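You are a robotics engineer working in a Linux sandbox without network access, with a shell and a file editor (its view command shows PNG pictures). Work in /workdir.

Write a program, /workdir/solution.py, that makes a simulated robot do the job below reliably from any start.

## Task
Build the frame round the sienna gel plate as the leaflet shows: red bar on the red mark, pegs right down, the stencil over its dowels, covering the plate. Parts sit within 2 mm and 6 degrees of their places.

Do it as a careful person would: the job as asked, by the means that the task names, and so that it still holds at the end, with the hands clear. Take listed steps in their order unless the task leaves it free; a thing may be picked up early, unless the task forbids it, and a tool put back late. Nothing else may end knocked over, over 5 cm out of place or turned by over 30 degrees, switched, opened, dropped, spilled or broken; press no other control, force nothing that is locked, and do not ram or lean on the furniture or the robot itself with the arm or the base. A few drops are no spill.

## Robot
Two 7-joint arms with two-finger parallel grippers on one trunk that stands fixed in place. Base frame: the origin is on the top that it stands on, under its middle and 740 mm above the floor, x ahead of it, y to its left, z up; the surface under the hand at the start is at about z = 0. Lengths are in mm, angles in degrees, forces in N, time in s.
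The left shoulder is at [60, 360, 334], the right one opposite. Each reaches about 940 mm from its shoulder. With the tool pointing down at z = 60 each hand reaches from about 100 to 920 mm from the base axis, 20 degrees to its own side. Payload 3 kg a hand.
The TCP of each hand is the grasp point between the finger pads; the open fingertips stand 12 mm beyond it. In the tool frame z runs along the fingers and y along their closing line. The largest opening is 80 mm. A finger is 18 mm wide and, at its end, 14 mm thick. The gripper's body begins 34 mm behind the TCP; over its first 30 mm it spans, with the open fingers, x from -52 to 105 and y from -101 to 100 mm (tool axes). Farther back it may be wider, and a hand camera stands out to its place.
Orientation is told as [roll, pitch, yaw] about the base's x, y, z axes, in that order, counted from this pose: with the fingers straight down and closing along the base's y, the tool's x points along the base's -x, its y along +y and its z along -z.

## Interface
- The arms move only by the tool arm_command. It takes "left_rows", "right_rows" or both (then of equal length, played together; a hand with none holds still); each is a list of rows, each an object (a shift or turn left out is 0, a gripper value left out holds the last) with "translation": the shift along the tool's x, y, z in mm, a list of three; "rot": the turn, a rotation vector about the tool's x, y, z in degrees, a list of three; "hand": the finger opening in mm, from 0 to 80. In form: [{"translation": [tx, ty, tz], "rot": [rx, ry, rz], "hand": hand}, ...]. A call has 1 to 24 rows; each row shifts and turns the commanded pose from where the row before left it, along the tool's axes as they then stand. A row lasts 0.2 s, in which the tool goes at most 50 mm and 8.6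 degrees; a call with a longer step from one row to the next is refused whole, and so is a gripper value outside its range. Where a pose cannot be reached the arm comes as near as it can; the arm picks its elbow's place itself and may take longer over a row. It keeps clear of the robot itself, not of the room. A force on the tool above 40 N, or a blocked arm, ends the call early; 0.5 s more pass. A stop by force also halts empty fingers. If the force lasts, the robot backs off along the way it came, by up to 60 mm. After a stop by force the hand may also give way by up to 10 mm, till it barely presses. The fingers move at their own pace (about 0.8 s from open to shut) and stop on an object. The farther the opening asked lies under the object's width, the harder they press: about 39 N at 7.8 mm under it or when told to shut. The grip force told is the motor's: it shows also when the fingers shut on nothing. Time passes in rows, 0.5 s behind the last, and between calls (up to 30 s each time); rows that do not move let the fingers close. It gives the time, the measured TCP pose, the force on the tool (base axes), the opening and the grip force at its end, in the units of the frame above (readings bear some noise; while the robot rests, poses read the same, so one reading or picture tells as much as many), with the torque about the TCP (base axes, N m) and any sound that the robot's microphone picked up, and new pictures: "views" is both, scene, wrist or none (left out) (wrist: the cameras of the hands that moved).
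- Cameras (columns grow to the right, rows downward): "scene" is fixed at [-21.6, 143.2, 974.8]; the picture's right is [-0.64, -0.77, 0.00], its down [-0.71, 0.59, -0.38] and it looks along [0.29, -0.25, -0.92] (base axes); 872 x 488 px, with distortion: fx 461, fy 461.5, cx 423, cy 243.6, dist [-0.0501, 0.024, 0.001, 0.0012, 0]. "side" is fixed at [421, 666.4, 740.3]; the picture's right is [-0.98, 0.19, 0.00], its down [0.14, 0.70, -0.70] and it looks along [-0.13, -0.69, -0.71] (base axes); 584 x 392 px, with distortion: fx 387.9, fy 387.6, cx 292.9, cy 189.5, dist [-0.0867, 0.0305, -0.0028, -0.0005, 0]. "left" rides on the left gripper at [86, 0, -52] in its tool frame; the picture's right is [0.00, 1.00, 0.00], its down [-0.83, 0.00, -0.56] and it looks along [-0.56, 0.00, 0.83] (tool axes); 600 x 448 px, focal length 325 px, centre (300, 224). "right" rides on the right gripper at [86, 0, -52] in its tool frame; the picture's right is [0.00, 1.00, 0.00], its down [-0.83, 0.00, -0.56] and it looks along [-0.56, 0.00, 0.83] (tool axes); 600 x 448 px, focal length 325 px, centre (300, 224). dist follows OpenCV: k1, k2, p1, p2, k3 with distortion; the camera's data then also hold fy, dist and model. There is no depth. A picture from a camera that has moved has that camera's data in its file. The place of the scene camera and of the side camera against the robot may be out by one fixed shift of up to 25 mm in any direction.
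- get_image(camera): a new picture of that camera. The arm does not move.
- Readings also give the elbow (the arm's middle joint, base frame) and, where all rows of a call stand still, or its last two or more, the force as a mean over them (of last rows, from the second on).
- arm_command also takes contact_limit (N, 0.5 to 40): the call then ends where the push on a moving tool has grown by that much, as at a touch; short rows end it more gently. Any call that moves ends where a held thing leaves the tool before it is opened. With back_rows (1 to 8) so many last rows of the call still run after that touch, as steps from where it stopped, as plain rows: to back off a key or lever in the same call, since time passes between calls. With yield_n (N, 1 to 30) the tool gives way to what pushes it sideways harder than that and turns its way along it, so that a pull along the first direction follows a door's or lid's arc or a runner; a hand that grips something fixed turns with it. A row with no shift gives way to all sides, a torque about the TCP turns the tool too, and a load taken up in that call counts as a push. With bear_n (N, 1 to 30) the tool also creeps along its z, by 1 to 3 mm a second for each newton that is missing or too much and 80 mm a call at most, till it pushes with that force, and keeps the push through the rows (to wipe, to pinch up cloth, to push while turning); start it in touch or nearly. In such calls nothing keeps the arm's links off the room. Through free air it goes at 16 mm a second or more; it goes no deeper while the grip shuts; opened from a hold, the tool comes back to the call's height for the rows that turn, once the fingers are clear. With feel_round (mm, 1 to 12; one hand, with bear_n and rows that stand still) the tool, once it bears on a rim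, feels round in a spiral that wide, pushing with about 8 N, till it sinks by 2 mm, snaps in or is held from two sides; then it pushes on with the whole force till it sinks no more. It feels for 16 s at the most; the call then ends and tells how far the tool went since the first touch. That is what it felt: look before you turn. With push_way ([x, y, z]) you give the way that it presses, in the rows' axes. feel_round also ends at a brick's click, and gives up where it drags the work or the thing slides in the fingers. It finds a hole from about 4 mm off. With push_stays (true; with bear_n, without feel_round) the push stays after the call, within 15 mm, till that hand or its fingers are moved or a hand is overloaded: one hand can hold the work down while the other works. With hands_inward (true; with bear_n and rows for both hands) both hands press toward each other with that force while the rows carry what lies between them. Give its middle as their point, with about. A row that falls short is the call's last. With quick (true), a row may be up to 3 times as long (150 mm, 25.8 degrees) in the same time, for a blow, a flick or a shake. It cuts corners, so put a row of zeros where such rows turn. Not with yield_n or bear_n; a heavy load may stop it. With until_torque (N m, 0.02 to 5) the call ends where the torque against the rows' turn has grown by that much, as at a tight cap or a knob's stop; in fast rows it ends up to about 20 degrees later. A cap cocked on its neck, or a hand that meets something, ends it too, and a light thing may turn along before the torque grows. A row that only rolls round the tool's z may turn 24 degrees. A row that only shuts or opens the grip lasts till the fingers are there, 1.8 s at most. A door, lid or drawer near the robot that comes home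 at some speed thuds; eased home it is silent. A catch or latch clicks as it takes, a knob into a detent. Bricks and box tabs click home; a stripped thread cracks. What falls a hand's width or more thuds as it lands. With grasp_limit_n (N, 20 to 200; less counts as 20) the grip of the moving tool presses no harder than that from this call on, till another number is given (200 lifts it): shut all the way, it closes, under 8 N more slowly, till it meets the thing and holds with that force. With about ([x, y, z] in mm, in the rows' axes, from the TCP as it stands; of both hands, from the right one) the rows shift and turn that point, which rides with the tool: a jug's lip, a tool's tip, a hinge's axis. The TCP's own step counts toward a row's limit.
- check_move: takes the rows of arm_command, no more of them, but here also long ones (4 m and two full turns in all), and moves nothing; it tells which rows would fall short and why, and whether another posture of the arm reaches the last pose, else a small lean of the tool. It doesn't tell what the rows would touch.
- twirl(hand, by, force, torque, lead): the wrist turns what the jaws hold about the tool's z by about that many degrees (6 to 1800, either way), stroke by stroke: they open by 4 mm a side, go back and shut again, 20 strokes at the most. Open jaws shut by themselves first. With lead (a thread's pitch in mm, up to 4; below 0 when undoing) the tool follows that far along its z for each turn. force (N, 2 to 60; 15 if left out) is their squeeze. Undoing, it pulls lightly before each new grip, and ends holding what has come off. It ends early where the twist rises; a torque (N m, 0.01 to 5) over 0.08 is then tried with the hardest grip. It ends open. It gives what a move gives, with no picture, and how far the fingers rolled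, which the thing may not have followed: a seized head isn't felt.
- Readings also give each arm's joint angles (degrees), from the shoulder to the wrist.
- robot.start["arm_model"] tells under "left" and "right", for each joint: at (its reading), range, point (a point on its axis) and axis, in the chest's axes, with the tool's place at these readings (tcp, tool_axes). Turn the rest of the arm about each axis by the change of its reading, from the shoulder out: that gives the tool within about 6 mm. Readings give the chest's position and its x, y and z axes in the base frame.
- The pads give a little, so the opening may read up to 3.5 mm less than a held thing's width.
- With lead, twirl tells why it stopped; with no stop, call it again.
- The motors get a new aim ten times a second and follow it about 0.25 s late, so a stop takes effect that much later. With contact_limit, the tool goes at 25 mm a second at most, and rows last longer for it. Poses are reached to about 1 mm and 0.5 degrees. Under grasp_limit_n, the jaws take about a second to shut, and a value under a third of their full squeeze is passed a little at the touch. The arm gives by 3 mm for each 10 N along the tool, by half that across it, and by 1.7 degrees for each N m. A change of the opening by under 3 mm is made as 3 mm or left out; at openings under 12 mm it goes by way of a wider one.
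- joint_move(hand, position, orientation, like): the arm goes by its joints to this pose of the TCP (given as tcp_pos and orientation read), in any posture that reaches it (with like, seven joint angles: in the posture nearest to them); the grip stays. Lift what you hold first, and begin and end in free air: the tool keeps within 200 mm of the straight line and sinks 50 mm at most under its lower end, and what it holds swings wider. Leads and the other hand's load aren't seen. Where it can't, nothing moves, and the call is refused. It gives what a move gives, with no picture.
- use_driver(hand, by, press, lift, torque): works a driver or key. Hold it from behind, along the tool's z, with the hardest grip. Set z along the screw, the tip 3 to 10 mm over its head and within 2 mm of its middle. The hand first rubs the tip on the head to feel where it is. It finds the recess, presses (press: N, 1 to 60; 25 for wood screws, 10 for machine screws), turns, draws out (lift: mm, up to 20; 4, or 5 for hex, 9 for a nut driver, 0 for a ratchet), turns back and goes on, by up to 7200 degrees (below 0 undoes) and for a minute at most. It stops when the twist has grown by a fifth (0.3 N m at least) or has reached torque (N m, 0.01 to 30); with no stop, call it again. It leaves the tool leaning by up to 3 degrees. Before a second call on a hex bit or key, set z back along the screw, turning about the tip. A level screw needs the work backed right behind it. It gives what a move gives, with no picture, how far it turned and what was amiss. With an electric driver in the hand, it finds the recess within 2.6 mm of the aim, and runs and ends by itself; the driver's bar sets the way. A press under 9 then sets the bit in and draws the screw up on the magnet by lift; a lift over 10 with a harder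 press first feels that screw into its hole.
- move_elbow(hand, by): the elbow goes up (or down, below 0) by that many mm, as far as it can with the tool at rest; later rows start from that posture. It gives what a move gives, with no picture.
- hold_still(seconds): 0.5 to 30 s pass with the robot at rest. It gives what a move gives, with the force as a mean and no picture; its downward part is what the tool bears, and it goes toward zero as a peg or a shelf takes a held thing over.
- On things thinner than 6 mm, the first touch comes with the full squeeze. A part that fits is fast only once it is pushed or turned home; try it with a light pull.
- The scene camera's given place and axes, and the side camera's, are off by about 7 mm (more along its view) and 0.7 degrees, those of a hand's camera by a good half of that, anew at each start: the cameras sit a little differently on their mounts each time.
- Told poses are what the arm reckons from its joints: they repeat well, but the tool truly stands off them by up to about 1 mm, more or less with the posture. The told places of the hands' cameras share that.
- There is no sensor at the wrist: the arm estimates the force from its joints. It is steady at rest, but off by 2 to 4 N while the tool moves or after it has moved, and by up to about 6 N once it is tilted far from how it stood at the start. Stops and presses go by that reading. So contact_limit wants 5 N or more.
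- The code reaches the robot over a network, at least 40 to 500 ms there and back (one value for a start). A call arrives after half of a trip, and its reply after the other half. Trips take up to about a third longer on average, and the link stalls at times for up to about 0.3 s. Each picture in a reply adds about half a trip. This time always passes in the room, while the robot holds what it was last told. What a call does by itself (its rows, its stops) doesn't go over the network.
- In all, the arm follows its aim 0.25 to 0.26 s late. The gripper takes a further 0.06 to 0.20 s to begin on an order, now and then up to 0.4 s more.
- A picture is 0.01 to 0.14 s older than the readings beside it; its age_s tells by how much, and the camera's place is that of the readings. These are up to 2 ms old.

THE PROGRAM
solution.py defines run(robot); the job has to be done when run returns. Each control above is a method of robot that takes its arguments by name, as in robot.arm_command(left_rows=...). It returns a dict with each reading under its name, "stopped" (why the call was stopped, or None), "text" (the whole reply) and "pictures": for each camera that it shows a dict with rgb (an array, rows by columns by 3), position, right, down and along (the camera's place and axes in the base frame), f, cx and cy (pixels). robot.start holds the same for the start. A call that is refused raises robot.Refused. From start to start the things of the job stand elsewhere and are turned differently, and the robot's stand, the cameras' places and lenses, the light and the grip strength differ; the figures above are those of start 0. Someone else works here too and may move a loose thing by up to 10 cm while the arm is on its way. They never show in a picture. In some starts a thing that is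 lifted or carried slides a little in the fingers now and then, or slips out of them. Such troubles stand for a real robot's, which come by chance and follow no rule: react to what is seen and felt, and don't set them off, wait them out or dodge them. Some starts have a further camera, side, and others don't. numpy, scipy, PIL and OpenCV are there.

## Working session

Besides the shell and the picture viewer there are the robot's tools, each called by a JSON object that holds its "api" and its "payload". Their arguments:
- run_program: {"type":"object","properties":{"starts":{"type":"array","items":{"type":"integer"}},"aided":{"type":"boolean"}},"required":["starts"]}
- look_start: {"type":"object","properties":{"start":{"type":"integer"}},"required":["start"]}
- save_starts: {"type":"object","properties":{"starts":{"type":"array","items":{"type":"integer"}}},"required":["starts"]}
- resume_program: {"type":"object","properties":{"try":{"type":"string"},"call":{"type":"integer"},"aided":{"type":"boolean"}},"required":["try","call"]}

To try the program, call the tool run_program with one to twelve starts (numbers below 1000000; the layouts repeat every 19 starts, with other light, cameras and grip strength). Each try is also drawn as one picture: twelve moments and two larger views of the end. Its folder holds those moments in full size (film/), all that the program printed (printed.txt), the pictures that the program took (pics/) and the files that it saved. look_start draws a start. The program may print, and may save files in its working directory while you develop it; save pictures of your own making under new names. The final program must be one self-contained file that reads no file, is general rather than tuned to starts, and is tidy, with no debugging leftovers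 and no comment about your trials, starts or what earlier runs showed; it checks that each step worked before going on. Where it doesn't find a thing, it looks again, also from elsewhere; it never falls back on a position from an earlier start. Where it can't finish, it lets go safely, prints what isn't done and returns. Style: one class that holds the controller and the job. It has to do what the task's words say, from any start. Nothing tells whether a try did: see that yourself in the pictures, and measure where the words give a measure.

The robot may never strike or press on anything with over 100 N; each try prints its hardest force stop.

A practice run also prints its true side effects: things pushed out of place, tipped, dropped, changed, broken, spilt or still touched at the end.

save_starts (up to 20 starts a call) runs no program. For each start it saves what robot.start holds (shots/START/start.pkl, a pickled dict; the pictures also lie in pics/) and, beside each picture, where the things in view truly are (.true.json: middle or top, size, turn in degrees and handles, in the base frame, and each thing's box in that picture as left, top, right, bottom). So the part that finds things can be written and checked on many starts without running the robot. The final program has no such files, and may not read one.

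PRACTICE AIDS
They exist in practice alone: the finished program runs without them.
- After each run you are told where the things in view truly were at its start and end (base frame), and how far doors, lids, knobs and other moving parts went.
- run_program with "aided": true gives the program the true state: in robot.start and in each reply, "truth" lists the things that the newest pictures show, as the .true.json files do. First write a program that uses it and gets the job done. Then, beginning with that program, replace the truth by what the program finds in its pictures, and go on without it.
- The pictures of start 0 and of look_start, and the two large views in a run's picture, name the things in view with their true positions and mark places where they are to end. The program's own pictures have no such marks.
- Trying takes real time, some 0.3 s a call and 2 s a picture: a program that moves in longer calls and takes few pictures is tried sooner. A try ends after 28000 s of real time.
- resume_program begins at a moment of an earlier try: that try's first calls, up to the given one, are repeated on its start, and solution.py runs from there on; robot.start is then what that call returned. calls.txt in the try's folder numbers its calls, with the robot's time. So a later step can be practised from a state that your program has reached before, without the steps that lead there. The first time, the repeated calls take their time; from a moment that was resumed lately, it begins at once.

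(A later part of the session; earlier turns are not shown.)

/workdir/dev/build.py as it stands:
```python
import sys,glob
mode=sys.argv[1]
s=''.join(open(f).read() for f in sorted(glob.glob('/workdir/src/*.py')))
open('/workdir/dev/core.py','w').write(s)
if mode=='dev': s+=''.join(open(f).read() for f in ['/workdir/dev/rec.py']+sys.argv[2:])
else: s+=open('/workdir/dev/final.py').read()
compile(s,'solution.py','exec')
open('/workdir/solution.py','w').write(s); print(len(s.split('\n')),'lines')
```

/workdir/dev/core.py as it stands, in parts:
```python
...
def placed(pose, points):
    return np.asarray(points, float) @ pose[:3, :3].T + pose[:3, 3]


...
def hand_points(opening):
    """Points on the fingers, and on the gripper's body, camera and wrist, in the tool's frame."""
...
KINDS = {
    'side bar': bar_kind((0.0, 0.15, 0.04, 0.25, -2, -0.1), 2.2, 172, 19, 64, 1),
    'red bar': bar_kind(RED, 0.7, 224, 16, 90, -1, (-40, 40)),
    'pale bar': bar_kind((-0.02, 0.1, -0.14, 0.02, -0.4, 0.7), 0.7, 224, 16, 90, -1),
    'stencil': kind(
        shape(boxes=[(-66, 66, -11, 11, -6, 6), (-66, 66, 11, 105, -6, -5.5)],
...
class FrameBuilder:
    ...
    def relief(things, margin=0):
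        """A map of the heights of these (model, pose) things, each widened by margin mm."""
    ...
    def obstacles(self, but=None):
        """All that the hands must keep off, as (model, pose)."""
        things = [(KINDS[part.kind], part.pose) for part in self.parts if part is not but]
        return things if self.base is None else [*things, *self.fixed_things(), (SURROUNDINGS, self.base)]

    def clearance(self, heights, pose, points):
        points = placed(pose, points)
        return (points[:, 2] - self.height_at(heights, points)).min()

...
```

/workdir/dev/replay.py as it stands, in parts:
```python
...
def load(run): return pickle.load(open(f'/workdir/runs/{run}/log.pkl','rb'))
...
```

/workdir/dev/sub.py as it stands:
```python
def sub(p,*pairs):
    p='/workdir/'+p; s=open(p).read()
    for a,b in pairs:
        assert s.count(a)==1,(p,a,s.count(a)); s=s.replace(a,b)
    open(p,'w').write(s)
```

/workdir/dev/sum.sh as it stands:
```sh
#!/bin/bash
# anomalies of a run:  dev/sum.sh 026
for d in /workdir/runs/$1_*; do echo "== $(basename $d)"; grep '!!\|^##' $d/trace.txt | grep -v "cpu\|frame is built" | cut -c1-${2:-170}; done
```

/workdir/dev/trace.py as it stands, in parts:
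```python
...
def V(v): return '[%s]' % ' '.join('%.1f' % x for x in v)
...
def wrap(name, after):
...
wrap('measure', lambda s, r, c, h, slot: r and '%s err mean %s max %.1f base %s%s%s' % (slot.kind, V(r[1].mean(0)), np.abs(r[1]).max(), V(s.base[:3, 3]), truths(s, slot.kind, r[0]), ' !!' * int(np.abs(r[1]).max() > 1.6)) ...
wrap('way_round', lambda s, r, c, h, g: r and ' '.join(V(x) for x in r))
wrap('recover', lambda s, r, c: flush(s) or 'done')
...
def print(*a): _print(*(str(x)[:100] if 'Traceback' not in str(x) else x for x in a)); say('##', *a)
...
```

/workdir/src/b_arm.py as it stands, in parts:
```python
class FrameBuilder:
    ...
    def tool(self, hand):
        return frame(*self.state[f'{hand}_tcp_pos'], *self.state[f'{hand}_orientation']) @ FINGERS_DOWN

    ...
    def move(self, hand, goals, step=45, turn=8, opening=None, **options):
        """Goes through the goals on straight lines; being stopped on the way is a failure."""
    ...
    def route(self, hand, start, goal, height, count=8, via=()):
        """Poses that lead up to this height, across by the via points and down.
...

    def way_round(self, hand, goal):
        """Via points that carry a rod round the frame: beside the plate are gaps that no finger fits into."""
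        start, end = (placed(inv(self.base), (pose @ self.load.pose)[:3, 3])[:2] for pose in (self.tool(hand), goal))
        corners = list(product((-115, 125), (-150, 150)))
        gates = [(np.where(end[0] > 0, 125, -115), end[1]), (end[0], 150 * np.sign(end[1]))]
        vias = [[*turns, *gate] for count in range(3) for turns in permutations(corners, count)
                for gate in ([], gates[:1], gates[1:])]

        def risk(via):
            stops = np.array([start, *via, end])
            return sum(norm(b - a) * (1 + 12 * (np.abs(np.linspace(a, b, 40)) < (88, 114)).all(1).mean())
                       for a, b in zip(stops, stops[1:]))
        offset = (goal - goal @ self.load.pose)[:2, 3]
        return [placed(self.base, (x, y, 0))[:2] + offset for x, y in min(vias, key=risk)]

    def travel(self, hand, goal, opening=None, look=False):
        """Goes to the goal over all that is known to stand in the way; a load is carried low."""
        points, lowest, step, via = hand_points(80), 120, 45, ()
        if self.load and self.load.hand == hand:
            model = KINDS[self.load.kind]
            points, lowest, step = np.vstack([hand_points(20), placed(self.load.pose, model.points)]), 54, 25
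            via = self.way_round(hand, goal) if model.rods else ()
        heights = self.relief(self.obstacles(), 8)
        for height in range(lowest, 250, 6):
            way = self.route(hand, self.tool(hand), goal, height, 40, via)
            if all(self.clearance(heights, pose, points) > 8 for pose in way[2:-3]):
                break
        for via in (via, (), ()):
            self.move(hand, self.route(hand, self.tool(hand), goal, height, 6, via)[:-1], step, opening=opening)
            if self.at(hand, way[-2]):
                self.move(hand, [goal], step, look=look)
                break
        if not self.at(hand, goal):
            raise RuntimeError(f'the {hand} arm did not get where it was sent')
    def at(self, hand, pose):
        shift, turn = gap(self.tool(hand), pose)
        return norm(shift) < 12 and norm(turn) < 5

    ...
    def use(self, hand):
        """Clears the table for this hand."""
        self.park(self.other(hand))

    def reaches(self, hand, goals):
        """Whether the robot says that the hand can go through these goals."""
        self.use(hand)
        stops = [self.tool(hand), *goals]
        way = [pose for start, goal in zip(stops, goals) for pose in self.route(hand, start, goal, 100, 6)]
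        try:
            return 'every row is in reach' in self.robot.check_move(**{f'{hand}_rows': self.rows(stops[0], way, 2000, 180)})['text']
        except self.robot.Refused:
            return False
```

```bash
cd /workdir && python - <<'E'
import sys; sys.path.insert(0,'dev')
from sub import sub
sub('src/b_arm.py',
('''    def way_round(self, hand, goal):
        """Via points that carry a rod round the frame: beside the plate are gaps that no finger fits into."""
''','''    def ways_round(self, hand, goal):
        """The best few sets of via points that carry a rod round the frame, where a finger can still get at it."""
'''),
('''        return [placed(self.base, (x, y, 0))[:2] + offset for x, y in min(vias, key=risk)]

    def travel(self, hand, goal, opening=None, look=False):
        """Goes to the goal over all that is known to stand in the way; a load is carried low."""
        points, lowest, step, via = hand_points(80), 120, 45, ()
        if self.load and self.load.hand == hand:
            model = KINDS[self.load.kind]
            points, lowest, step = np.vstack([hand_points(20), placed(self.load.pose, model.points)]), 54, 25
            via = self.way_round(hand, goal) if model.rods else ()
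        heights = self.relief(self.obstacles(), 8)
        for height in range(lowest, 250, 6):
            way = self.route(hand, self.tool(hand), goal, height, 40, via)
            if all(self.clearance(heights, pose, points) > 8 for pose in way[2:-3]):
                break
        for via in (via, (), ()):
            self.move(hand, self.route(hand, self.tool(hand), goal, height, 6, via)[:-1], step, opening=opening)
            if self.at(hand, way[-2]):
                self.move(hand, [goal], step, look=look)
                break
''','''        return [[placed(self.base, (x, y, 0))[:2] + offset for x, y in via] for via in sorted(vias, key=risk)[:5]]

    def holds(self, hand):
        return self.load is not None and self.load.hand == hand

    def clear_route(self, hand, goal, via=()):
        """A route to above the goal that passes over all that is known to stand in the way; a load stays low."""
        points, lowest = hand_points(80), 120
        if self.holds(hand):
            points, lowest = np.vstack([hand_points(20), placed(self.load.pose, KINDS[self.load.kind].points)]), 54
        heights = self.relief(self.obstacles(), 8)
        for height in range(lowest, 250, 6):
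            way = self.route(hand, self.tool(hand), goal, height, 40, via)
            if all(self.clearance(heights, pose, points) > 8 for pose in way[2:-3]):
                break
        return self.route(hand, self.tool(hand), goal, height, 6, via)[:-1]

    def travel(self, hand, goal, opening=None, look=False):
        """Goes up, across and down to the goal."""
        step = 25 if self.holds(hand) else 45
        vias = self.ways_round(hand, goal) if self.holds(hand) and KINDS[self.load.kind].rods else []
        via = next((via for via in vias if self.in_reach(hand, self.clear_route(hand, goal, via))), ())
        for via in (via, (), ()):
            way = self.clear_route(hand, goal, via)
            self.move(hand, way, step, opening=opening)
            if self.at(hand, way[-1]):
                self.move(hand, [goal], step, look=look)
                break
'''),
('''    def reaches(self, hand, goals):
        """Whether the robot says that the hand can go through these goals."""
        self.use(hand)
        stops = [self.tool(hand), *goals]
        way = [pose for start, goal in zip(stops, goals) for pose in self.route(hand, start, goal, 100, 6)]
        try:
            return 'every row is in reach' in self.robot.check_move(**{f'{hand}_rows': self.rows(stops[0], way, 2000, 180)})['text']
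        except self.robot.Refused:
            return False
''','''    def in_reach(self, hand, way):
        """Whether the robot says that the hand can go straight through these poses."""
        rows = self.rows(self.tool(hand), way, 2000, 180)
        try:
            return 'every row is in reach' in self.robot.check_move(**{f'{hand}_rows': rows})['text']
        except self.robot.Refused:
            return False

    def reaches(self, hand, goals):
        """Clears the table for the hand. Gives whether it can then travel from one of these goals to the next."""
        self.use(hand)
        legs = zip([self.tool(hand), *goals], goals)
        return self.in_reach(hand, [pose for start, goal in legs for pose in self.route(hand, start, goal, 100, 6)])
'''))
sub('dev/trace.py',
("wrap('way_round', lambda s, r, c, h, g: r and ' '.join(V(x) for x in r))",
 "wrap('ways_round', lambda s, r, c, h, g: r[0] and ' '.join(V(x) for x in r[0]))\nwrap('in_reach', lambda s, r, c, h, w: c == '<genexpr>' and not r and 'via NO %s %s !!' % (h, s.robot.log[-1][2]['text'][:110].replace('\\n', ' ')))"))
E
python dev/build.py dev dev/trace.py
```

```text
1429 lines
```

{"api": "run_program", "payload": {"starts": [38,39,40,41,42,43], "aided": true}}

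```text
start 38: the program ran to its end; ended at 750 s after 371 calls; force stops 0; side effects: none; picture: runs/039_start38/film.png
truly, at the start (base frame, mm): dark side bar middle [385.0, 183.0, 22.0], turned -88.0 degrees; dark side bar middle [385.0, -167.0, 22.0], turned -92.0 degrees; pale front bar middle [385.0, -227.0, 20.0], turned 1.0 degrees; red back bar middle [385.0, -287.0, 20.0], turned -1.0 degrees; yellow peg middle [245.0, -167.0, 30.0], turned -90.0 degrees; yellow peg middle [245.0, -217.0, 30.0], turned -90.0 degrees; yellow peg middle [245.0, -267.0, 30.0], turned -90.0 degrees; yellow peg middle [245.0, -317.0, 30.0], turned -90.0 degrees; register dowel middle [232.0, 155.0, 30.0], turned 81.0 degrees; register dowel middle [245.0, 258.0, 30.0], turned -90.0 degrees; framed pebble stencil middle [351.0, 309.0, 19.0], turned -145.0 degrees; frame leaflet middle [620.0, 8.0, 133.0], turned -90.0 degrees; frame project board middle [355.0, 8.0, 16.0], turned -90.0 degrees; gel plate base middle [320.0, 8.0, 26.0], turned -90.0 degrees
truly, at the end (base frame, mm): dark side bar middle [320.0, 98.0, 31.0], turned -90.0 degrees; dark side bar middle [320.0, -82.0, 31.0], turned -90.0 degrees; pale front bar middle [256.0, 8.0, 32.0], turned 90.0 degrees; red back bar middle [384.0, 8.0, 32.0], turned 90.0 degrees; yellow peg middle [384.0, 98.0, 34.0], turned -94.0 degrees; yellow peg middle [256.0, -82.0, 34.0], turned -89.0 degrees; yellow peg middle [256.0, 98.0, 34.0], turned -90.0 degrees; yellow peg middle [384.0, -82.0, 34.0], turned -90.0 degrees; register dowel middle [384.0, -31.0, 43.0], turned 78.0 degrees; register dowel middle [384.0, 48.0, 42.0], turned -89.0 degrees; framed pebble stencil middle [336.0,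 8.0, 47.0], turned -90.0 degrees; teal t-shirt middle [329.0, -496.0, 32.0], its own corners (two of the hem, then the upper outer ends) [[242.0, -503.0, 2.0], [314.0, -491.0, 1.0], [374.0, -594.0, 1.0], [270.0, -420.0, 1.0]], the middle of its top edge [416.0, -519.0, 2.0], 21% lying open; spotted cloth middle [332.0, 521.0, 15.0], its own corners [[468.0, 591.0, 1.0], [253.0, 601.0, 1.0], [205.0, 443.0, 1.0], [448.0, 453.0, 2.0]], 38% lying open
The frame is built.
cpu 31 s

start 39: the program ran to its end; ended at 723 s after 391 calls; force stops 0; side effects: none; picture: runs/039_start39/film.png
truly, at the start (base frame, mm): dark side bar middle [385.0, 83.0, 22.0], turned -88.0 degrees; dark side bar middle [385.0, -267.0, 22.0], turned -92.0 degrees; pale front bar middle [385.0, -327.0, 20.0], turned 1.0 degrees; red back bar middle [385.0, -387.0, 20.0], turned -1.0 degrees; yellow peg middle [245.0, -267.0, 30.0], turned -90.0 degrees; yellow peg middle [245.0, -317.0, 30.0], turned -90.0 degrees; yellow peg middle [245.0, -367.0, 30.0], turned -90.0 degrees; yellow peg middle [245.0, -417.0, 30.0], turned -90.0 degrees; register dowel middle [168.0, 52.0, 18.0], turned 79.0 degrees; register dowel middle [150.0, 188.0, 18.0], turned 4.0 degrees; framed pebble stencil middle [344.0, 221.0, 19.0], turned -35.0 degrees; frame leaflet middle [620.0, -92.0, 133.0], turned -90.0 degrees; teal t-shirt middle [329.0, -596.0, 32.0], its own corners (two of the hem, then the upper outer ends) [[242.0, -603.0, 2.0], [314.0, -591.0, 1.0], [374.0, -694.0, 1.0], [270.0, -520.0, 1.0]], the middle of its top edge [416.0, -619.0, 2.0], 21% lying open; frame project board middle [355.0, -92.0, 16.0], turned -90.0 degrees; gel plate base middle [320.0, -92.0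, 26.0], turned -90.0 degrees
truly, at the end (base frame, mm): dark side bar middle [319.0, -2.0, 31.0], turned -90.0 degrees; dark side bar middle [319.0, -182.0, 31.0], turned -90.0 degrees; pale front bar middle [255.0, -92.0, 32.0], turned 90.0 degrees; red back bar middle [383.0, -93.0, 32.0], turned 90.0 degrees; yellow peg middle [383.0, -2.0, 34.0], turned -91.0 degrees; yellow peg middle [255.0, -182.0, 34.0], turned -90.0 degrees; yellow peg middle [255.0, -2.0, 34.0], turned -105.0 degrees; yellow peg middle [383.0, -182.0, 34.0], turned -90.0 degrees; register dowel middle [383.0, -132.0, 42.0], turned 81.0 degrees; register dowel middle [383.0, -53.0, 42.0], turned 1.0 degrees; framed pebble stencil middle [335.0, -93.0, 47.0], turned -90.0 degrees; teal t-shirt middle [329.0, -596.0, 32.0], its own corners (two of the hem, then the upper outer ends) [[242.0, -603.0, 2.0], [314.0, -591.0, 1.0], [374.0, -694.0, 1.0], [270.0, -520.0, 1.0]], the middle of its top edge [416.0, -619.0, 2.0], 21% lying open; spotted cloth middle [332.0, 421.0, 15.0], its own corners [[468.0, 491.0, 1.0], [253.0, 501.0, 1.0], [205.0, 343.0, 1.0], [448.0, 353.0, 2.0]], 38% lying open
The frame is built.
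cpu 31 s

start 40: the program ran to its end; ended at 836 s after 416 calls; force stops 0; side effects: none; picture: runs/039_start40/film.png
truly, at the start (base frame, mm): dark side bar middle [385.0, 183.0, 22.0], turned -88.0 degrees; dark side bar middle [358.0, -173.0, 22.0], turned 85.0 degrees; pale front bar middle [385.0, -227.0, 20.0], turned 1.0 degrees; red back bar middle [383.0, -320.0, 20.0], turned -22.0 degrees; yellow peg middle [245.0, -167.0, 30.0], turned -90.0 degrees; yellow peg middle [245.0, -217.0, 30.0], turned -90.0 degrees; yellow peg middle [245.0, -267.0, 30.0], turned -90.0 degrees; yellow peg middle [245.0, -317.0, 30.0], turned -90.0 degrees; register dowel middle [245.0, 198.0, 30.0], turned -90.0 degrees; register dowel middle [288.0, 304.0, 30.0], turned 9.0 degrees; framed pebble stencil middle [410.0, 287.0, 19.0], turned 77.0 degrees; frame leaflet middle [619.0, -3.0, 133.0], turned -91.0 degrees; frame project board middle [355.0, 8.0, 16.0], turned -90.0 degrees; gel plate base middle [320.0, 8.0, 26.0], turned -90.0 degrees
truly, at the end (base frame, mm): dark side bar middle [320.0, 97.0, 31.0], turned -90.0 degrees; dark side bar middle [319.0, -83.0, 31.0], turned 90.0 degrees; pale front bar middle [256.0, 8.0, 32.0], turned 90.0 degrees; red back bar middle [383.0, 8.0, 32.0], turned -90.0 degrees; yellow peg middle [384.0, 97.0, 34.0], turned -90.0 degrees; yellow peg middle [256.0, -82.0, 34.0], turned -89.0 degrees; yellow peg middle [255.0, 97.0, 34.0], turned -91.0 degrees; yellow peg middle [383.0, -82.0, 34.0], turned -90.0 degrees; register dowel middle [383.0, -33.0, 42.0], turned -89.0 degrees; register dowel middle [383.0, 47.0, 42.0], turned 9.0 degrees; framed pebble stencil middle [335.0, 7.0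, 47.0], turned -90.0 degrees; teal t-shirt middle [329.0, -496.0, 32.0], its own corners (two of the hem, then the upper outer ends) [[241.0, -504.0, 2.0], [314.0, -491.0, 1.0], [374.0, -594.0, 1.0], [270.0, -420.0, 1.0]], the middle of its top edge [416.0, -519.0, 2.0], 21% lying open; spotted cloth middle [332.0, 521.0, 15.0], its own corners [[468.0, 591.0, 1.0], [253.0, 601.0, 1.0], [205.0, 443.0, 1.0], [448.0, 453.0, 2.0]], 38% lying open
Fitting a side bar: the side bar is not where it was seen
The frame is built.
cpu 47 s

start 41: the program ran to its end; ended at 653 s after 375 calls; force stops 0; side effects: none; picture: runs/039_start41/film.png
truly, at the start (base frame, mm): dark side bar middle [385.0, 183.0, 22.0], turned -88.0 degrees; dark side bar middle [385.0, -167.0, 22.0], turned -92.0 degrees; pale front bar middle [385.0, -227.0, 20.0], turned 1.0 degrees; red back bar middle [385.0, -287.0, 20.0], turned -1.0 degrees; yellow peg middle [245.0, -167.0, 30.0], turned -90.0 degrees; yellow peg middle [245.0, -217.0, 30.0], turned -90.0 degrees; yellow peg middle [245.0, -267.0, 30.0], turned -90.0 degrees; yellow peg middle [245.0, -317.0, 30.0], turned -90.0 degrees; register dowel middle [206.0, 153.0, 30.0], turned 176.0 degrees; register dowel middle [219.0, 264.0, 30.0], turned -11.0 degrees; framed pebble stencil middle [422.0, 298.0, 19.0], turned -49.0 degrees; frame leaflet middle [620.0, 8.0, 133.0], turned -90.0 degrees; frame project board middle [355.0, 8.0, 16.0], turned -90.0 degrees; gel plate base middle [320.0, 8.0, 26.0], turned -90.0 degrees
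truly, at the end (base frame, mm): dark side bar middle [320.0, 99.0, 31.0], turned -90.0 degrees; dark side bar middle [319.0, -82.0, 31.0], turned -90.0 degrees; pale front bar middle [255.0, 8.0, 32.0], turned 90.0 degrees; red back bar middle [383.0, 9.0, 32.0], turned 90.0 degrees; yellow peg middle [383.0, 99.0, 34.0], turned -90.0 degrees; yellow peg middle [255.0, -82.0, 34.0], turned -89.0 degrees; yellow peg middle [255.0, 98.0, 34.0], turned -75.0 degrees; yellow peg middle [384.0, -81.0, 34.0], turned -89.0 degrees; register dowel middle [383.0, -31.0, 42.0], turned 178.0 degrees; register dowel middle [383.0, 48.0, 42.0], turned -10.0 degrees; framed pebble stencil middle [337.0, 8.0, 47.0], turned -90.0 degrees; teal t-shirt middle [329.0, -496.0, 32.0], its own corners (two of the hem, then the upper outer ends) [[241.0, -504.0, 2.0], [314.0, -491.0, 1.0], [374.0, -594.0, 1.0], [270.0, -420.0, 1.0]], the middle of its top edge [416.0, -519.0, 2.0], 21% lying open; spotted cloth middle [332.0, 521.0, 15.0], its own corners [[468.0, 591.0, 1.0], [253.0, 601.0, 1.0], [205.0, 443.0, 1.0], [448.0, 453.0, 2.0]], 38% lying open
The frame is built.
cpu 32 s

start 42: the program ran to its end; ended at 695 s after 373 calls; force stops 0; side effects: none; picture: runs/039_start42/film.png
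truly, at the start (base frame, mm): dark side bar middle [385.0, 183.0, 22.0], turned -88.0 degrees; dark side bar middle [385.0, -167.0, 22.0], turned -92.0 degrees; pale front bar middle [385.0, -227.0, 20.0], turned 1.0 degrees; red back bar middle [421.0, -318.0, 20.0], turned 149.0 degrees; yellow peg middle [245.0, -167.0, 30.0], turned -90.0 degrees; yellow peg middle [245.0, -217.0, 30.0], turned -90.0 degrees; yellow peg middle [245.0, -267.0, 30.0], turned -90.0 degrees; yellow peg middle [245.0, -317.0, 30.0], turned -90.0 degrees; register dowel middle [170.0, 147.0, 18.0], turned -137.0 degrees; register dowel middle [258.0, 301.0, 30.0], turned -134.0 degrees; framed pebble stencil middle [430.0, 303.0, 19.0], turned 15.0 degrees; frame leaflet middle [620.0, 8.0, 133.0], turned -90.0 degrees
truly, at the end (base frame, mm): dark side bar middle [320.0, 98.0, 31.0], turned -90.0 degrees; dark side bar middle [320.0, -82.0, 31.0], turned -90.0 degrees; pale front bar middle [256.0, 8.0, 32.0], turned 90.0 degrees; red back bar middle [384.0, 8.0, 32.0], turned 90.0 degrees; yellow peg middle [384.0, 98.0, 34.0], turned -90.0 degrees; yellow peg middle [256.0, -82.0, 34.0], turned -90.0 degrees; yellow peg middle [256.0, 98.0, 34.0], turned -75.0 degrees; yellow peg middle [384.0, -82.0, 34.0], turned -90.0 degrees; register dowel middle [384.0, -32.0, 42.0], turned -136.0 degrees; register dowel middle [384.0, 48.0, 42.0], turned -133.0 degrees; framed pebble stencil middle [337.0, 8.0, 47.0], turned -90.0 degrees; teal t-shirt middle [329.0, -496.0, 32.0], its own corners (two of the hem, then the upper outer ends) [[241.0, -504.0, 2.0], [314.0, -491.0, 1.0], [374.0, -594.0, 1.0], [270.0, -420.0, 1.0]], the middle of its top edge [416.0, -519.0, 2.0],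 21% lying open; spotted cloth middle [332.0, 521.0, 15.0], its own corners [[468.0, 591.0, 1.0], [253.0, 601.0, 1.0], [205.0, 443.0, 1.0], [448.0, 453.0, 2.0]], 38% lying open
The frame is built.
cpu 30 s

start 43: the program ran to its end; ended at 722 s after 384 calls; force stops 0; side effects: none; picture: runs/039_start43/film.png
truly, at the start (base frame, mm): dark side bar middle [385.0, 183.0, 22.0], turned -88.0 degrees; dark side bar middle [385.0, -167.0, 22.0], turned -92.0 degrees; pale front bar middle [385.0, -227.0, 20.0], turned 1.0 degrees; red back bar middle [385.0, -287.0, 20.0], turned -1.0 degrees; yellow peg middle [245.0, -167.0, 30.0], turned -90.0 degrees; yellow peg middle [245.0, -217.0, 30.0], turned -90.0 degrees; yellow peg middle [245.0, -267.0, 30.0], turned -90.0 degrees; yellow peg middle [245.0, -317.0, 30.0], turned -90.0 degrees; register dowel middle [271.0, 203.0, 30.0], turned -175.0 degrees; register dowel middle [282.0, 299.0, 30.0], turned 34.0 degrees; framed pebble stencil middle [393.0, 297.0, 19.0], turned -89.0 degrees; frame leaflet middle [620.0, 8.0, 133.0], turned -90.0 degrees; spotted cloth middle [332.0, 521.0, 15.0], its own corners [[468.0, 591.0, 1.0], [253.0, 601.0, 1.0], [205.0, 443.0, 1.0], [448.0, 453.0, 2.0]], 38% lying open; gel plate base middle [320.0, 8.0, 26.0], turned -90.0 degrees; frame project board middle [355.0, 8.0, 16.0], turned -90.0 degrees; teal t-shirt middle [329.0, -496.0, 32.0], its own corners (two of the hem, then the upper outer ends) [[242.0, -503.0, 2.0], [314.0, -491.0, 1.0], [374.0, -594.0, 1.0], [270.0, -420.0, 1.0]], the middle of its top edge [416.0, -519.0, 2.0], 21% lying open
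truly, at the end (base frame, mm): dark side bar middle [320.0, 97.0, 31.0], turned -90.0 degrees; dark side bar middle [320.0, -83.0, 31.0], turned -90.0 degrees; pale front bar middle [256.0, 7.0, 32.0], turned 90.0 degrees; red back bar middle [384.0, 7.0, 32.0], turned 90.0 degrees; yellow peg middle [384.0, 97.0, 34.0], turned -91.0 degrees; yellow peg middle [256.0, -83.0, 34.0], turned -90.0 degrees; yellow peg middle [256.0, 97.0, 34.0], turned -91.0 degrees; yellow peg middle [384.0, -83.0, 34.0], turned -91.0 degrees; register dowel middle [384.0, -33.0, 42.0], turned -176.0 degrees; register dowel middle [384.0, 47.0, 42.0], turned 33.0 degrees; framed pebble stencil middle [337.0, 7.0, 47.0], turned -90.0 degrees; teal t-shirt middle [329.0, -496.0, 32.0], its own corners (two of the hem, then the upper outer ends) [[242.0, -503.0, 2.0], [314.0, -491.0, 1.0], [374.0, -594.0, 1.0], [270.0, -420.0, 1.0]], the middle of its top edge [416.0, -519.0, 2.0], 21% lying open; spotted cloth middle [332.0, 521.0, 15.0], its own corners [[468.0, 591.0, 1.0], [253.0, 601.0, 1.0], [205.0, 443.0, 1.0], [448.0, 453.0, 2.0]], 38% lying open
The frame is built.
cpu 30 s
```

```bash
cd /workdir; cp -r src dev/src_039; dev/sum.sh 039 200
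```

```text
== 039_start38
 129  297s fit_load: peg held (2.4 0.2 20.3|z -0.09 0.00 -1.00|x75) w14.6 ERR[0.7 3.4 1.3] t5/1 !!
 131  300s fit_load: peg held (2.4 0.4 20.3|z -0.09 0.00 -1.00|x75) w14.6 ERR[0.9 3.9 1.5] t0/5 !!
 139  312s push_down: short 24.6 off [0.7 -0.2 25.1] !!
## [stop] 140 stopped in row 3 (left hand): it sank and bears again, or is held from two sides; the commanded pose is now th
 166  370s fit_load: peg held (1.2 -0.6 21.1|z -0.01 0.00 -1.00|x60) w14.6 ERR[1.4 2.0 1.0] t0/2 !!
 174  382s push_down: short 24.7 off [-0.2 -0.3 24.7] !!
## [stop] 175 stopped in row 3 (left hand): it sank and bears again, or is held from two sides; the commanded pose is now th
 191  419s look_again: peg (246.2 -264.7 30.5|z 0.00 0.00 1.00|x-0) q0.57 ERR[1.2 2.3 0.5] t0/0 !!
 197  430s fit_load: peg held (2.2 -0.2 21.0|z 0.00 0.01 -1.00|x75) w14.3 ERR[1.0 2.2 0.8] t0/1 !!
 203  438s push_down: short 24.9 off [-0.4 0.8 26.2] !!
## [stop] 204 stopped in row 3 (left hand): it sank and bears again, or is held from two sides; the commanded pose is now th
 243  512s push_down: short 24.6 off [0.5 -1.0 24.6] !!
## [stop] 244 stopped in row 3 (left hand): it sank and bears again, or is held from two sides; the commanded pose is now th
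 273  571s look_again: dowel (232.7 152.6 30.9|z -0.00 -0.00 1.00|x-0) q0.54 ERR[0.7 -2.4 0.9] t0/0 !!
 280  584s fit_load: dowel held (1.0 -0.0 13.6|z -0.01 -0.01 -1.00|x-75) w11.0 ERR[0.6 -2.3 0.9] t0/0 !!
 303  623s measure: dowel err mean [-0.4 1.2 0.5] max 2.1 base [320.1 8.2 23.5] ERR[-0.2 0.5 -1.0] t3/5 !!
elbow y -357 j4 169 joint_moves 8 !!
== 039_start39
 138  303s push_down: short 24.4 off [0.5 -0.6 24.5] !!
## [stop] 139 stopped in row 3 (left hand): it sank and bears again, or is held from two sides; the commanded pose is now th
 367  683s fit_load: stencil held (0.3 0.2 8.5|z -0.00 0.00 -1.00|x180) w21.2 ERR[-1.7 -1.3 0.3] t1/1 !!
== 039_start40
## Fitting a side bar: the side bar is not where it was seen
  35   87s recover: hover q0.06 (359.8 -179.5 22.2|z 0.00 -0.00 1.00|x178) ERR[-52.2 7.5 0.2] t0/0 !!
 151  347s fit_load: peg held (-0.1 0.1 20.6|z -0.00 0.01 -1.00|x90) w14.5 ERR[0.1 2.3 0.8] t0/0 !!
 187  405s fit_load: peg held (0.8 -0.1 21.0|z 0.00 -0.00 -1.00|x60) w14.7 ERR[1.6 1.7 0.7] t0/1 !!
 195  416s push_down: short 24.5 off [-0.2 -0.8 24.5] !!
 228  489s fit_load: peg held (0.4 -0.1 21.1|z 0.00 0.00 -1.00|x75) w14.5 ERR[1.0 2.1 0.5] t0/1 !!
 265  552s fit_load: peg held (1.2 0.5 20.2|z -0.00 -0.00 -1.00|x60) w14.7 ERR[0.5 1.7 0.2] t0/2 !!
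 273  563s push_down: short 24.1 off [-0.1 0.7 23.5] !!
## [stop] 274 stopped in row 3 (left hand): it sank and bears again, or is held from two sides; the commanded pose is now th
 342  687s fit_load: dowel held (0.6 -0.1 14.0|z 0.01 0.00 -1.00|x-75) w11.0 ERR[-0.5 -1.8 0.4] t1/1 !!
 394  780s push_down: short 3.5 off [0.3 0.3 3.5] !!
 401  804s push_down: short 2.5 off [0.6 -0.0 2.5] !!
## [stop] 402 stopped in row 3 (right hand): it sank and bears again, or is held from two sides; the commanded pose is now t
 409  820s push_down: short 2.4 off [0.3 -0.5 2.4] !!
 414  831s measure: stencil err mean [-0.1 1.6 0.2] max 1.8 base [319.5 7.4 24.1] ERR[-0.1 0.4 0.0] t0/0 !!
== 039_start41
== 039_start42
== 039_start43
  32   71s fit_load: side bar held (1.1 0.0 16.1|z 0.00 0.00 -1.00|x0) w19.2 ERR[0.0 -0.2 -2.2] t0/0 !!
 154  324s measure: peg err mean [-0.4 -0.3 -0.2] max 0.4 base [319.6 7.5 22.9] ERR[0.5 0.1 -1.9] t1/1 !!
 175  357s push_down: short 24.0 off [0.6 -0.4 24.0] !!
## [stop] 176 stopped in row 3 (left hand): it sank and bears again, or is held from two sides; the commanded pose is now th
 276  528s look_again: dowel (270.8 206.1 29.3|z 0.00 0.00 1.00|x-0) q0.60 ERR[-0.2 3.1 -0.7] t0/0 !!
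 282  539s fit_load: dowel held (-1.3 -0.0 13.2|z 0.01 0.00 -1.00|x-75) w11.2 ERR[0.2 3.1 -0.9] t0/0 !!
 292  553s push_down: short 14.3 off [0.5 0.8 14.4] !!
## [stop] 293 stopped in row 3 (right hand): it sank and bears again, or is held from two sides; the commanded pose is now t
 323  615s fit_load: dowel held (-0.0 -0.1 12.4|z -0.00 0.01 -1.00|x-75) w11.2 ERR[0.6 1.8 -0.5] t0/1 !!
elbow y -357 j4 169 joint_moves 9 !!
```

View /workdir/runs/039_start41/film.png

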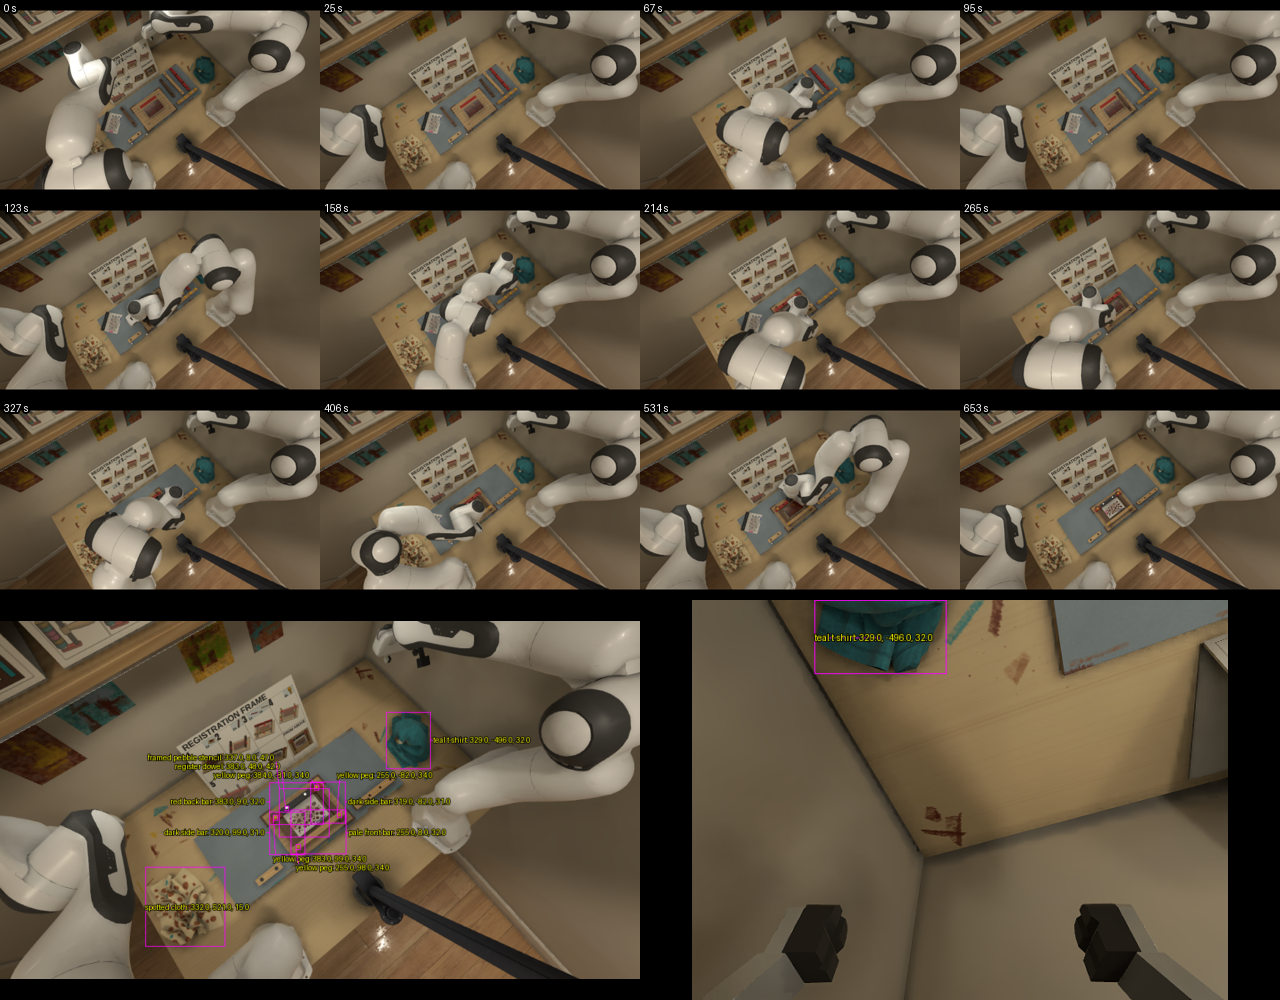

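```bash
cd /workdir && cat > dev/margins.py <<'E'
import pickle, glob, sys, numpy as np
for d in sorted(sum([glob.glob('/workdir/runs/%s_*'%r) for r in sys.argv[1:]],[])):
    log=pickle.load(open(d+'/log.pkl','rb'))
    T=[r['truth'] for n,k,r in log if r.get('truth')]
    last={}
    def near(t): return t['name'], tuple(np.round(np.array(t['centre'][:2])/25))
    out=[]
    for tr in T[-2:]:
        for t in tr:
            if 'tilt' in t and any(w in t['name'] for w in ('peg','dowel','stencil','bar')): last[(t['name'],round(t['centre'][0]/40+.1),round(t['centre'][1]/40+.3))]=t
    print(d[-11:], ' '.join('%s z%s t%s'%(k[0].split()[-1][:3], t['centre'][2], min(t['tilt'],180-t['tilt'])) for k,t in sorted(last.items()) if 'bar' not in k[0] or t['tilt']>1))
E
python dev/margins.py 028 029 030 039; python - <<'E'
import pickle
log=pickle.load(open('/workdir/runs/039_start38/log.pkl','rb'))
print([t for n,k,r in log[-8:] for t in r.get('truth',[]) if 'dowel' in t['name']][-2:])
E
sed -n '/dowel/,$p' runs/039_start38/trace.txt | grep -v note_parts | tail -32 | cut -c1-190
```

```text
028_start12 ste z47.0 t0 dow z42.0 t1 dow z42.0 t1 peg z34.0 t1 peg z34.0 t3 peg z34.0 t2 peg z34.0 t0
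028_start18 ste z47.0 t0 dow z42.0 t2 dow z42.0 t0 peg z34.0 t1 peg z34.0 t1 peg z34.0 t2 peg z34.0 t1
/028_start2 ste z19.0 t0 dow z30.0 t0 dow z30.0 t0 peg z30.0 t0 peg z30.0 t0 peg z30.0 t0 peg z30.0 t0
/028_start3 ste z47.0 t0 dow z42.0 t1 dow z42.0 t0 peg z34.0 t1 peg z34.0 t1 peg z34.0 t0 peg z34.0 t0
/028_start4 ste z19.0 t0 dow z18.0 t0 dow z30.0 t0 peg z30.0 t0 peg z30.0 t0 peg z30.0 t0 peg z30.0 t0
/028_start5 ste z47.0 t0 dow z42.0 t0 dow z42.0 t0 peg z34.0 t0 peg z34.0 t0 peg z34.0 t0 peg z34.0 t0
029_start11 ste z19.0 t0 dow z42.0 t0 dow z42.0 t0 peg z34.0 t0 peg z34.0 t0 peg z34.0 t0 peg z34.0 t1
/029_start2 ste z47.0 t0 dow z42.0 t2 dow z42.0 t0 peg z34.0 t0 peg z34.0 t1 peg z34.0 t0 peg z34.0 t1
/029_start4 ste z47.0 t0 dow z42.0 t0 dow z42.0 t2 peg z34.0 t0 peg z34.0 t0 peg z34.0 t2 peg z34.0 t1
/029_start6 ste z47.0 t0 dow z42.0 t1 dow z42.0 t0 peg z34.0 t2 peg z34.0 t1 peg z34.0 t1 peg z34.0 t0
/029_start8 ste z47.0 t0 dow z42.0 t1 dow z42.0 t1 peg z34.0 t1 peg z34.0 t0 peg z34.0 t1 peg z34.0 t0
/029_start9 ste z47.0 t0 dow z42.0 t0 dow z42.0 t1 peg z34.0 t1 peg z34.0 t0 peg z34.0 t0 peg z34.0 t1
030_start11 ste z47.0 t0 dow z42.0 t0 dow z42.0 t1 peg z34.0 t0 peg z34.0 t0 peg z34.0 t0 peg z34.0 t0
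030_start13 ste z47.0 t0 dow z42.0 t0 dow z43.0 t2 peg z34.0 t0 peg z34.0 t0 peg z34.0 t0 peg z34.0 t1
030_start14 ste z47.0 t0 dow z42.0 t1 dow z42.0 t1 peg z34.0 t0 peg z34.0 t1 peg z34.0 t0 peg z34.0 t0
030_start15 ste z47.0 t0 dow z42.0 t1 dow z42.0 t0 peg z34.0 t0 peg z34.0 t0 peg z34.0 t0 peg z34.0 t0
030_start17 ste z47.0 t0 dow z42.0 t0 dow z42.0 t0 peg z34.0 t0 peg z34.0 t1 peg z34.0 t1 peg z34.0 t0
/030_start7 ste z47.0 t0 dow z42.0 t0 dow z43.0 t1 peg z34.0 t0 peg z34.0 t0 peg z34.0 t1 peg z34.0 t0
039_start38 ste z47.0 t0 dow z43.0 t5 dow z42.0 t1 peg z34.0 t1 peg z34.0 t2 peg z34.0 t0 peg z34.0 t1
039_start39 ste z47.0 t0 dow z42.0 t0 dow z42.0 t1 peg z34.0 t1 peg z34.0 t0 peg z34.0 t0 peg z34.0 t1
039_start40 ste z47.0 t0 dow z42.0 t2 dow z42.0 t1 peg z34.0 t1 peg z34.0 t0 peg z34.0 t2 peg z34.0 t0
039_start41 ste z47.0 t0 dow z42.0 t1 dow z42.0 t1 peg z34.0 t0 peg z34.0 t0 peg z34.0 t0 peg z34.0 t0
039_start42 ste z47.0 t0 dow z42.0 t0 dow z42.0 t0 peg z34.0 t0 peg z34.0 t0 peg z34.0 t1 peg z34.0 t0
039_start43 ste z47.0 t0 dow z42.0 t0 dow z42.0 t0 peg z34.0 t1 peg z34.0 t0 peg z34.0 t0 peg z34.0 t1
[{'name': 'register dowel', 'centre': [384.0, -31.0, 43.0], 'size': [12.0, 12.0, 36.0], 'yaw': 78.0, 'tilt': 5, 'foot_top_z': [24.0, 61.0]}, {'name': 'register dowel', 'centre': [384.0, 48.0, 42.0], 'size': [12.0, 12.0, 36.0], 'yaw': -89.0, 'tilt': 1, 'foot_top_z': [24.0, 60.0]}]
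 268  558s plan: dowel (232.4 155.2 31.0|z 0.00 -0.00 1.00|x0) -> right cost 0.1 open 30 grip (232.4 155.2 44.5|z 0.00 0.00 -1.00|x-75) put (384.6 -32.5 56.0|z 0.00 -0.00 -1.00|x-75)
 270  565s look_again: dowel (232.1 153.7 31.0|z -0.00 -0.00 1.00|x0) q0.51 ERR[0.1 -1.3 1.0] t0/0
 273  571s look_again: dowel (232.7 152.6 30.9|z -0.00 -0.00 1.00|x-0) q0.54 ERR[0.7 -2.4 0.9] t0/0 !!
 274  573s grasp: right w11.0 f27 held (1.1 0.0 13.5|z -0.01 -0.00 -1.00|x-75)
 275  575s ways_round: [445.2 158.5] [445.3 -31.5]
 280  584s fit_load: dowel held (1.0 -0.0 13.6|z -0.01 -0.01 -1.00|x-75) w11.0 ERR[0.6 -2.3 0.9] t0/0 !!
 298  611s push_down: short -1.6 off [-0.5 0.1 -1.5]
 303  623s measure: dowel err mean [-0.4 1.2 0.5] max 2.1 base [320.1 8.2 23.5] ERR[-0.2 0.5 -1.0] t3/5 !!
 304  623s plan: dowel (246.5 257.4 31.0|z -0.00 0.00 1.00|x-0) -> right cost 0.1 open 30 grip (246.5 257.4 44.5|z 0.00 0.00 -1.00|x-75) put (384.0 48.3 55.0|z -0.00 0.00 -1.00|x-75)
 306  630s look_again: dowel (245.0 256.7 31.0|z 0.00 0.00 1.00|x-0) q0.69 ERR[0.0 -1.3 1.0] t0/0
 310  638s grasp: right w11.2 f27 held (-0.6 0.0 13.3|z 0.00 -0.00 -1.00|x-75)
 311  640s ways_round: [444.9 157.9] [445.1 47.9]
 315  648s fit_load: dowel held (-0.8 -0.1 14.2|z 0.01 0.00 -1.00|x-75) w11.2 ERR[0.4 -0.9 0.2] t1/1
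 331  672s push_down: short 0.5 off [0.1 -0.6 0.5]
 336  683s measure: dowel err mean [-0.1 0.3 0.6] max 0.7 base [319.7 8.3 23.4] ERR[-0.5 -0.3 -0.0] t1/1
 337  683s plan: stencil (378.5 269.4 19.7|z -0.00 0.00 1.00|x35) -> right cost 0.8 open 40 grip (378.5 269.4 29.2|z 0.00 -0.00 -1.00|x-145) put (383.7 8.4 55.7|z -0.00 0.00 -1.00|x-90)
 339  689s look_again: stencil (377.8 270.1 18.1|z -0.00 0.00 1.00|x35) q0.91 ERR[-0.1 -0.4 -0.9] t0/0
 342  697s look_again: stencil (377.6 269.9 18.2|z -0.00 0.00 1.00|x35) q0.87 ERR[-0.2 -0.5 -0.9] t0/0
 343  699s grasp: right w21.4 f27 held (0.0 0.0 9.5|z -0.00 0.00 -1.00|x-180)
 347  707s fit_load: stencil held (0.4 -0.0 9.3|z -0.00 0.01 -1.00|x-180) w21.4 ERR[-0.0 -0.9 -0.4] t0/0
 364  733s push_down: short -0.5 off [-0.0 0.2 -0.5]
 369  745s measure: stencil err mean [0.7 1.1 0.5] max 1.1 base [320.2 8.0 23.7] ERR[0.2 0.7 -0.2] t0/0
## The frame is built.
elbow y -357 j4 169 joint_moves 8 !!
## cpu 31 s
```

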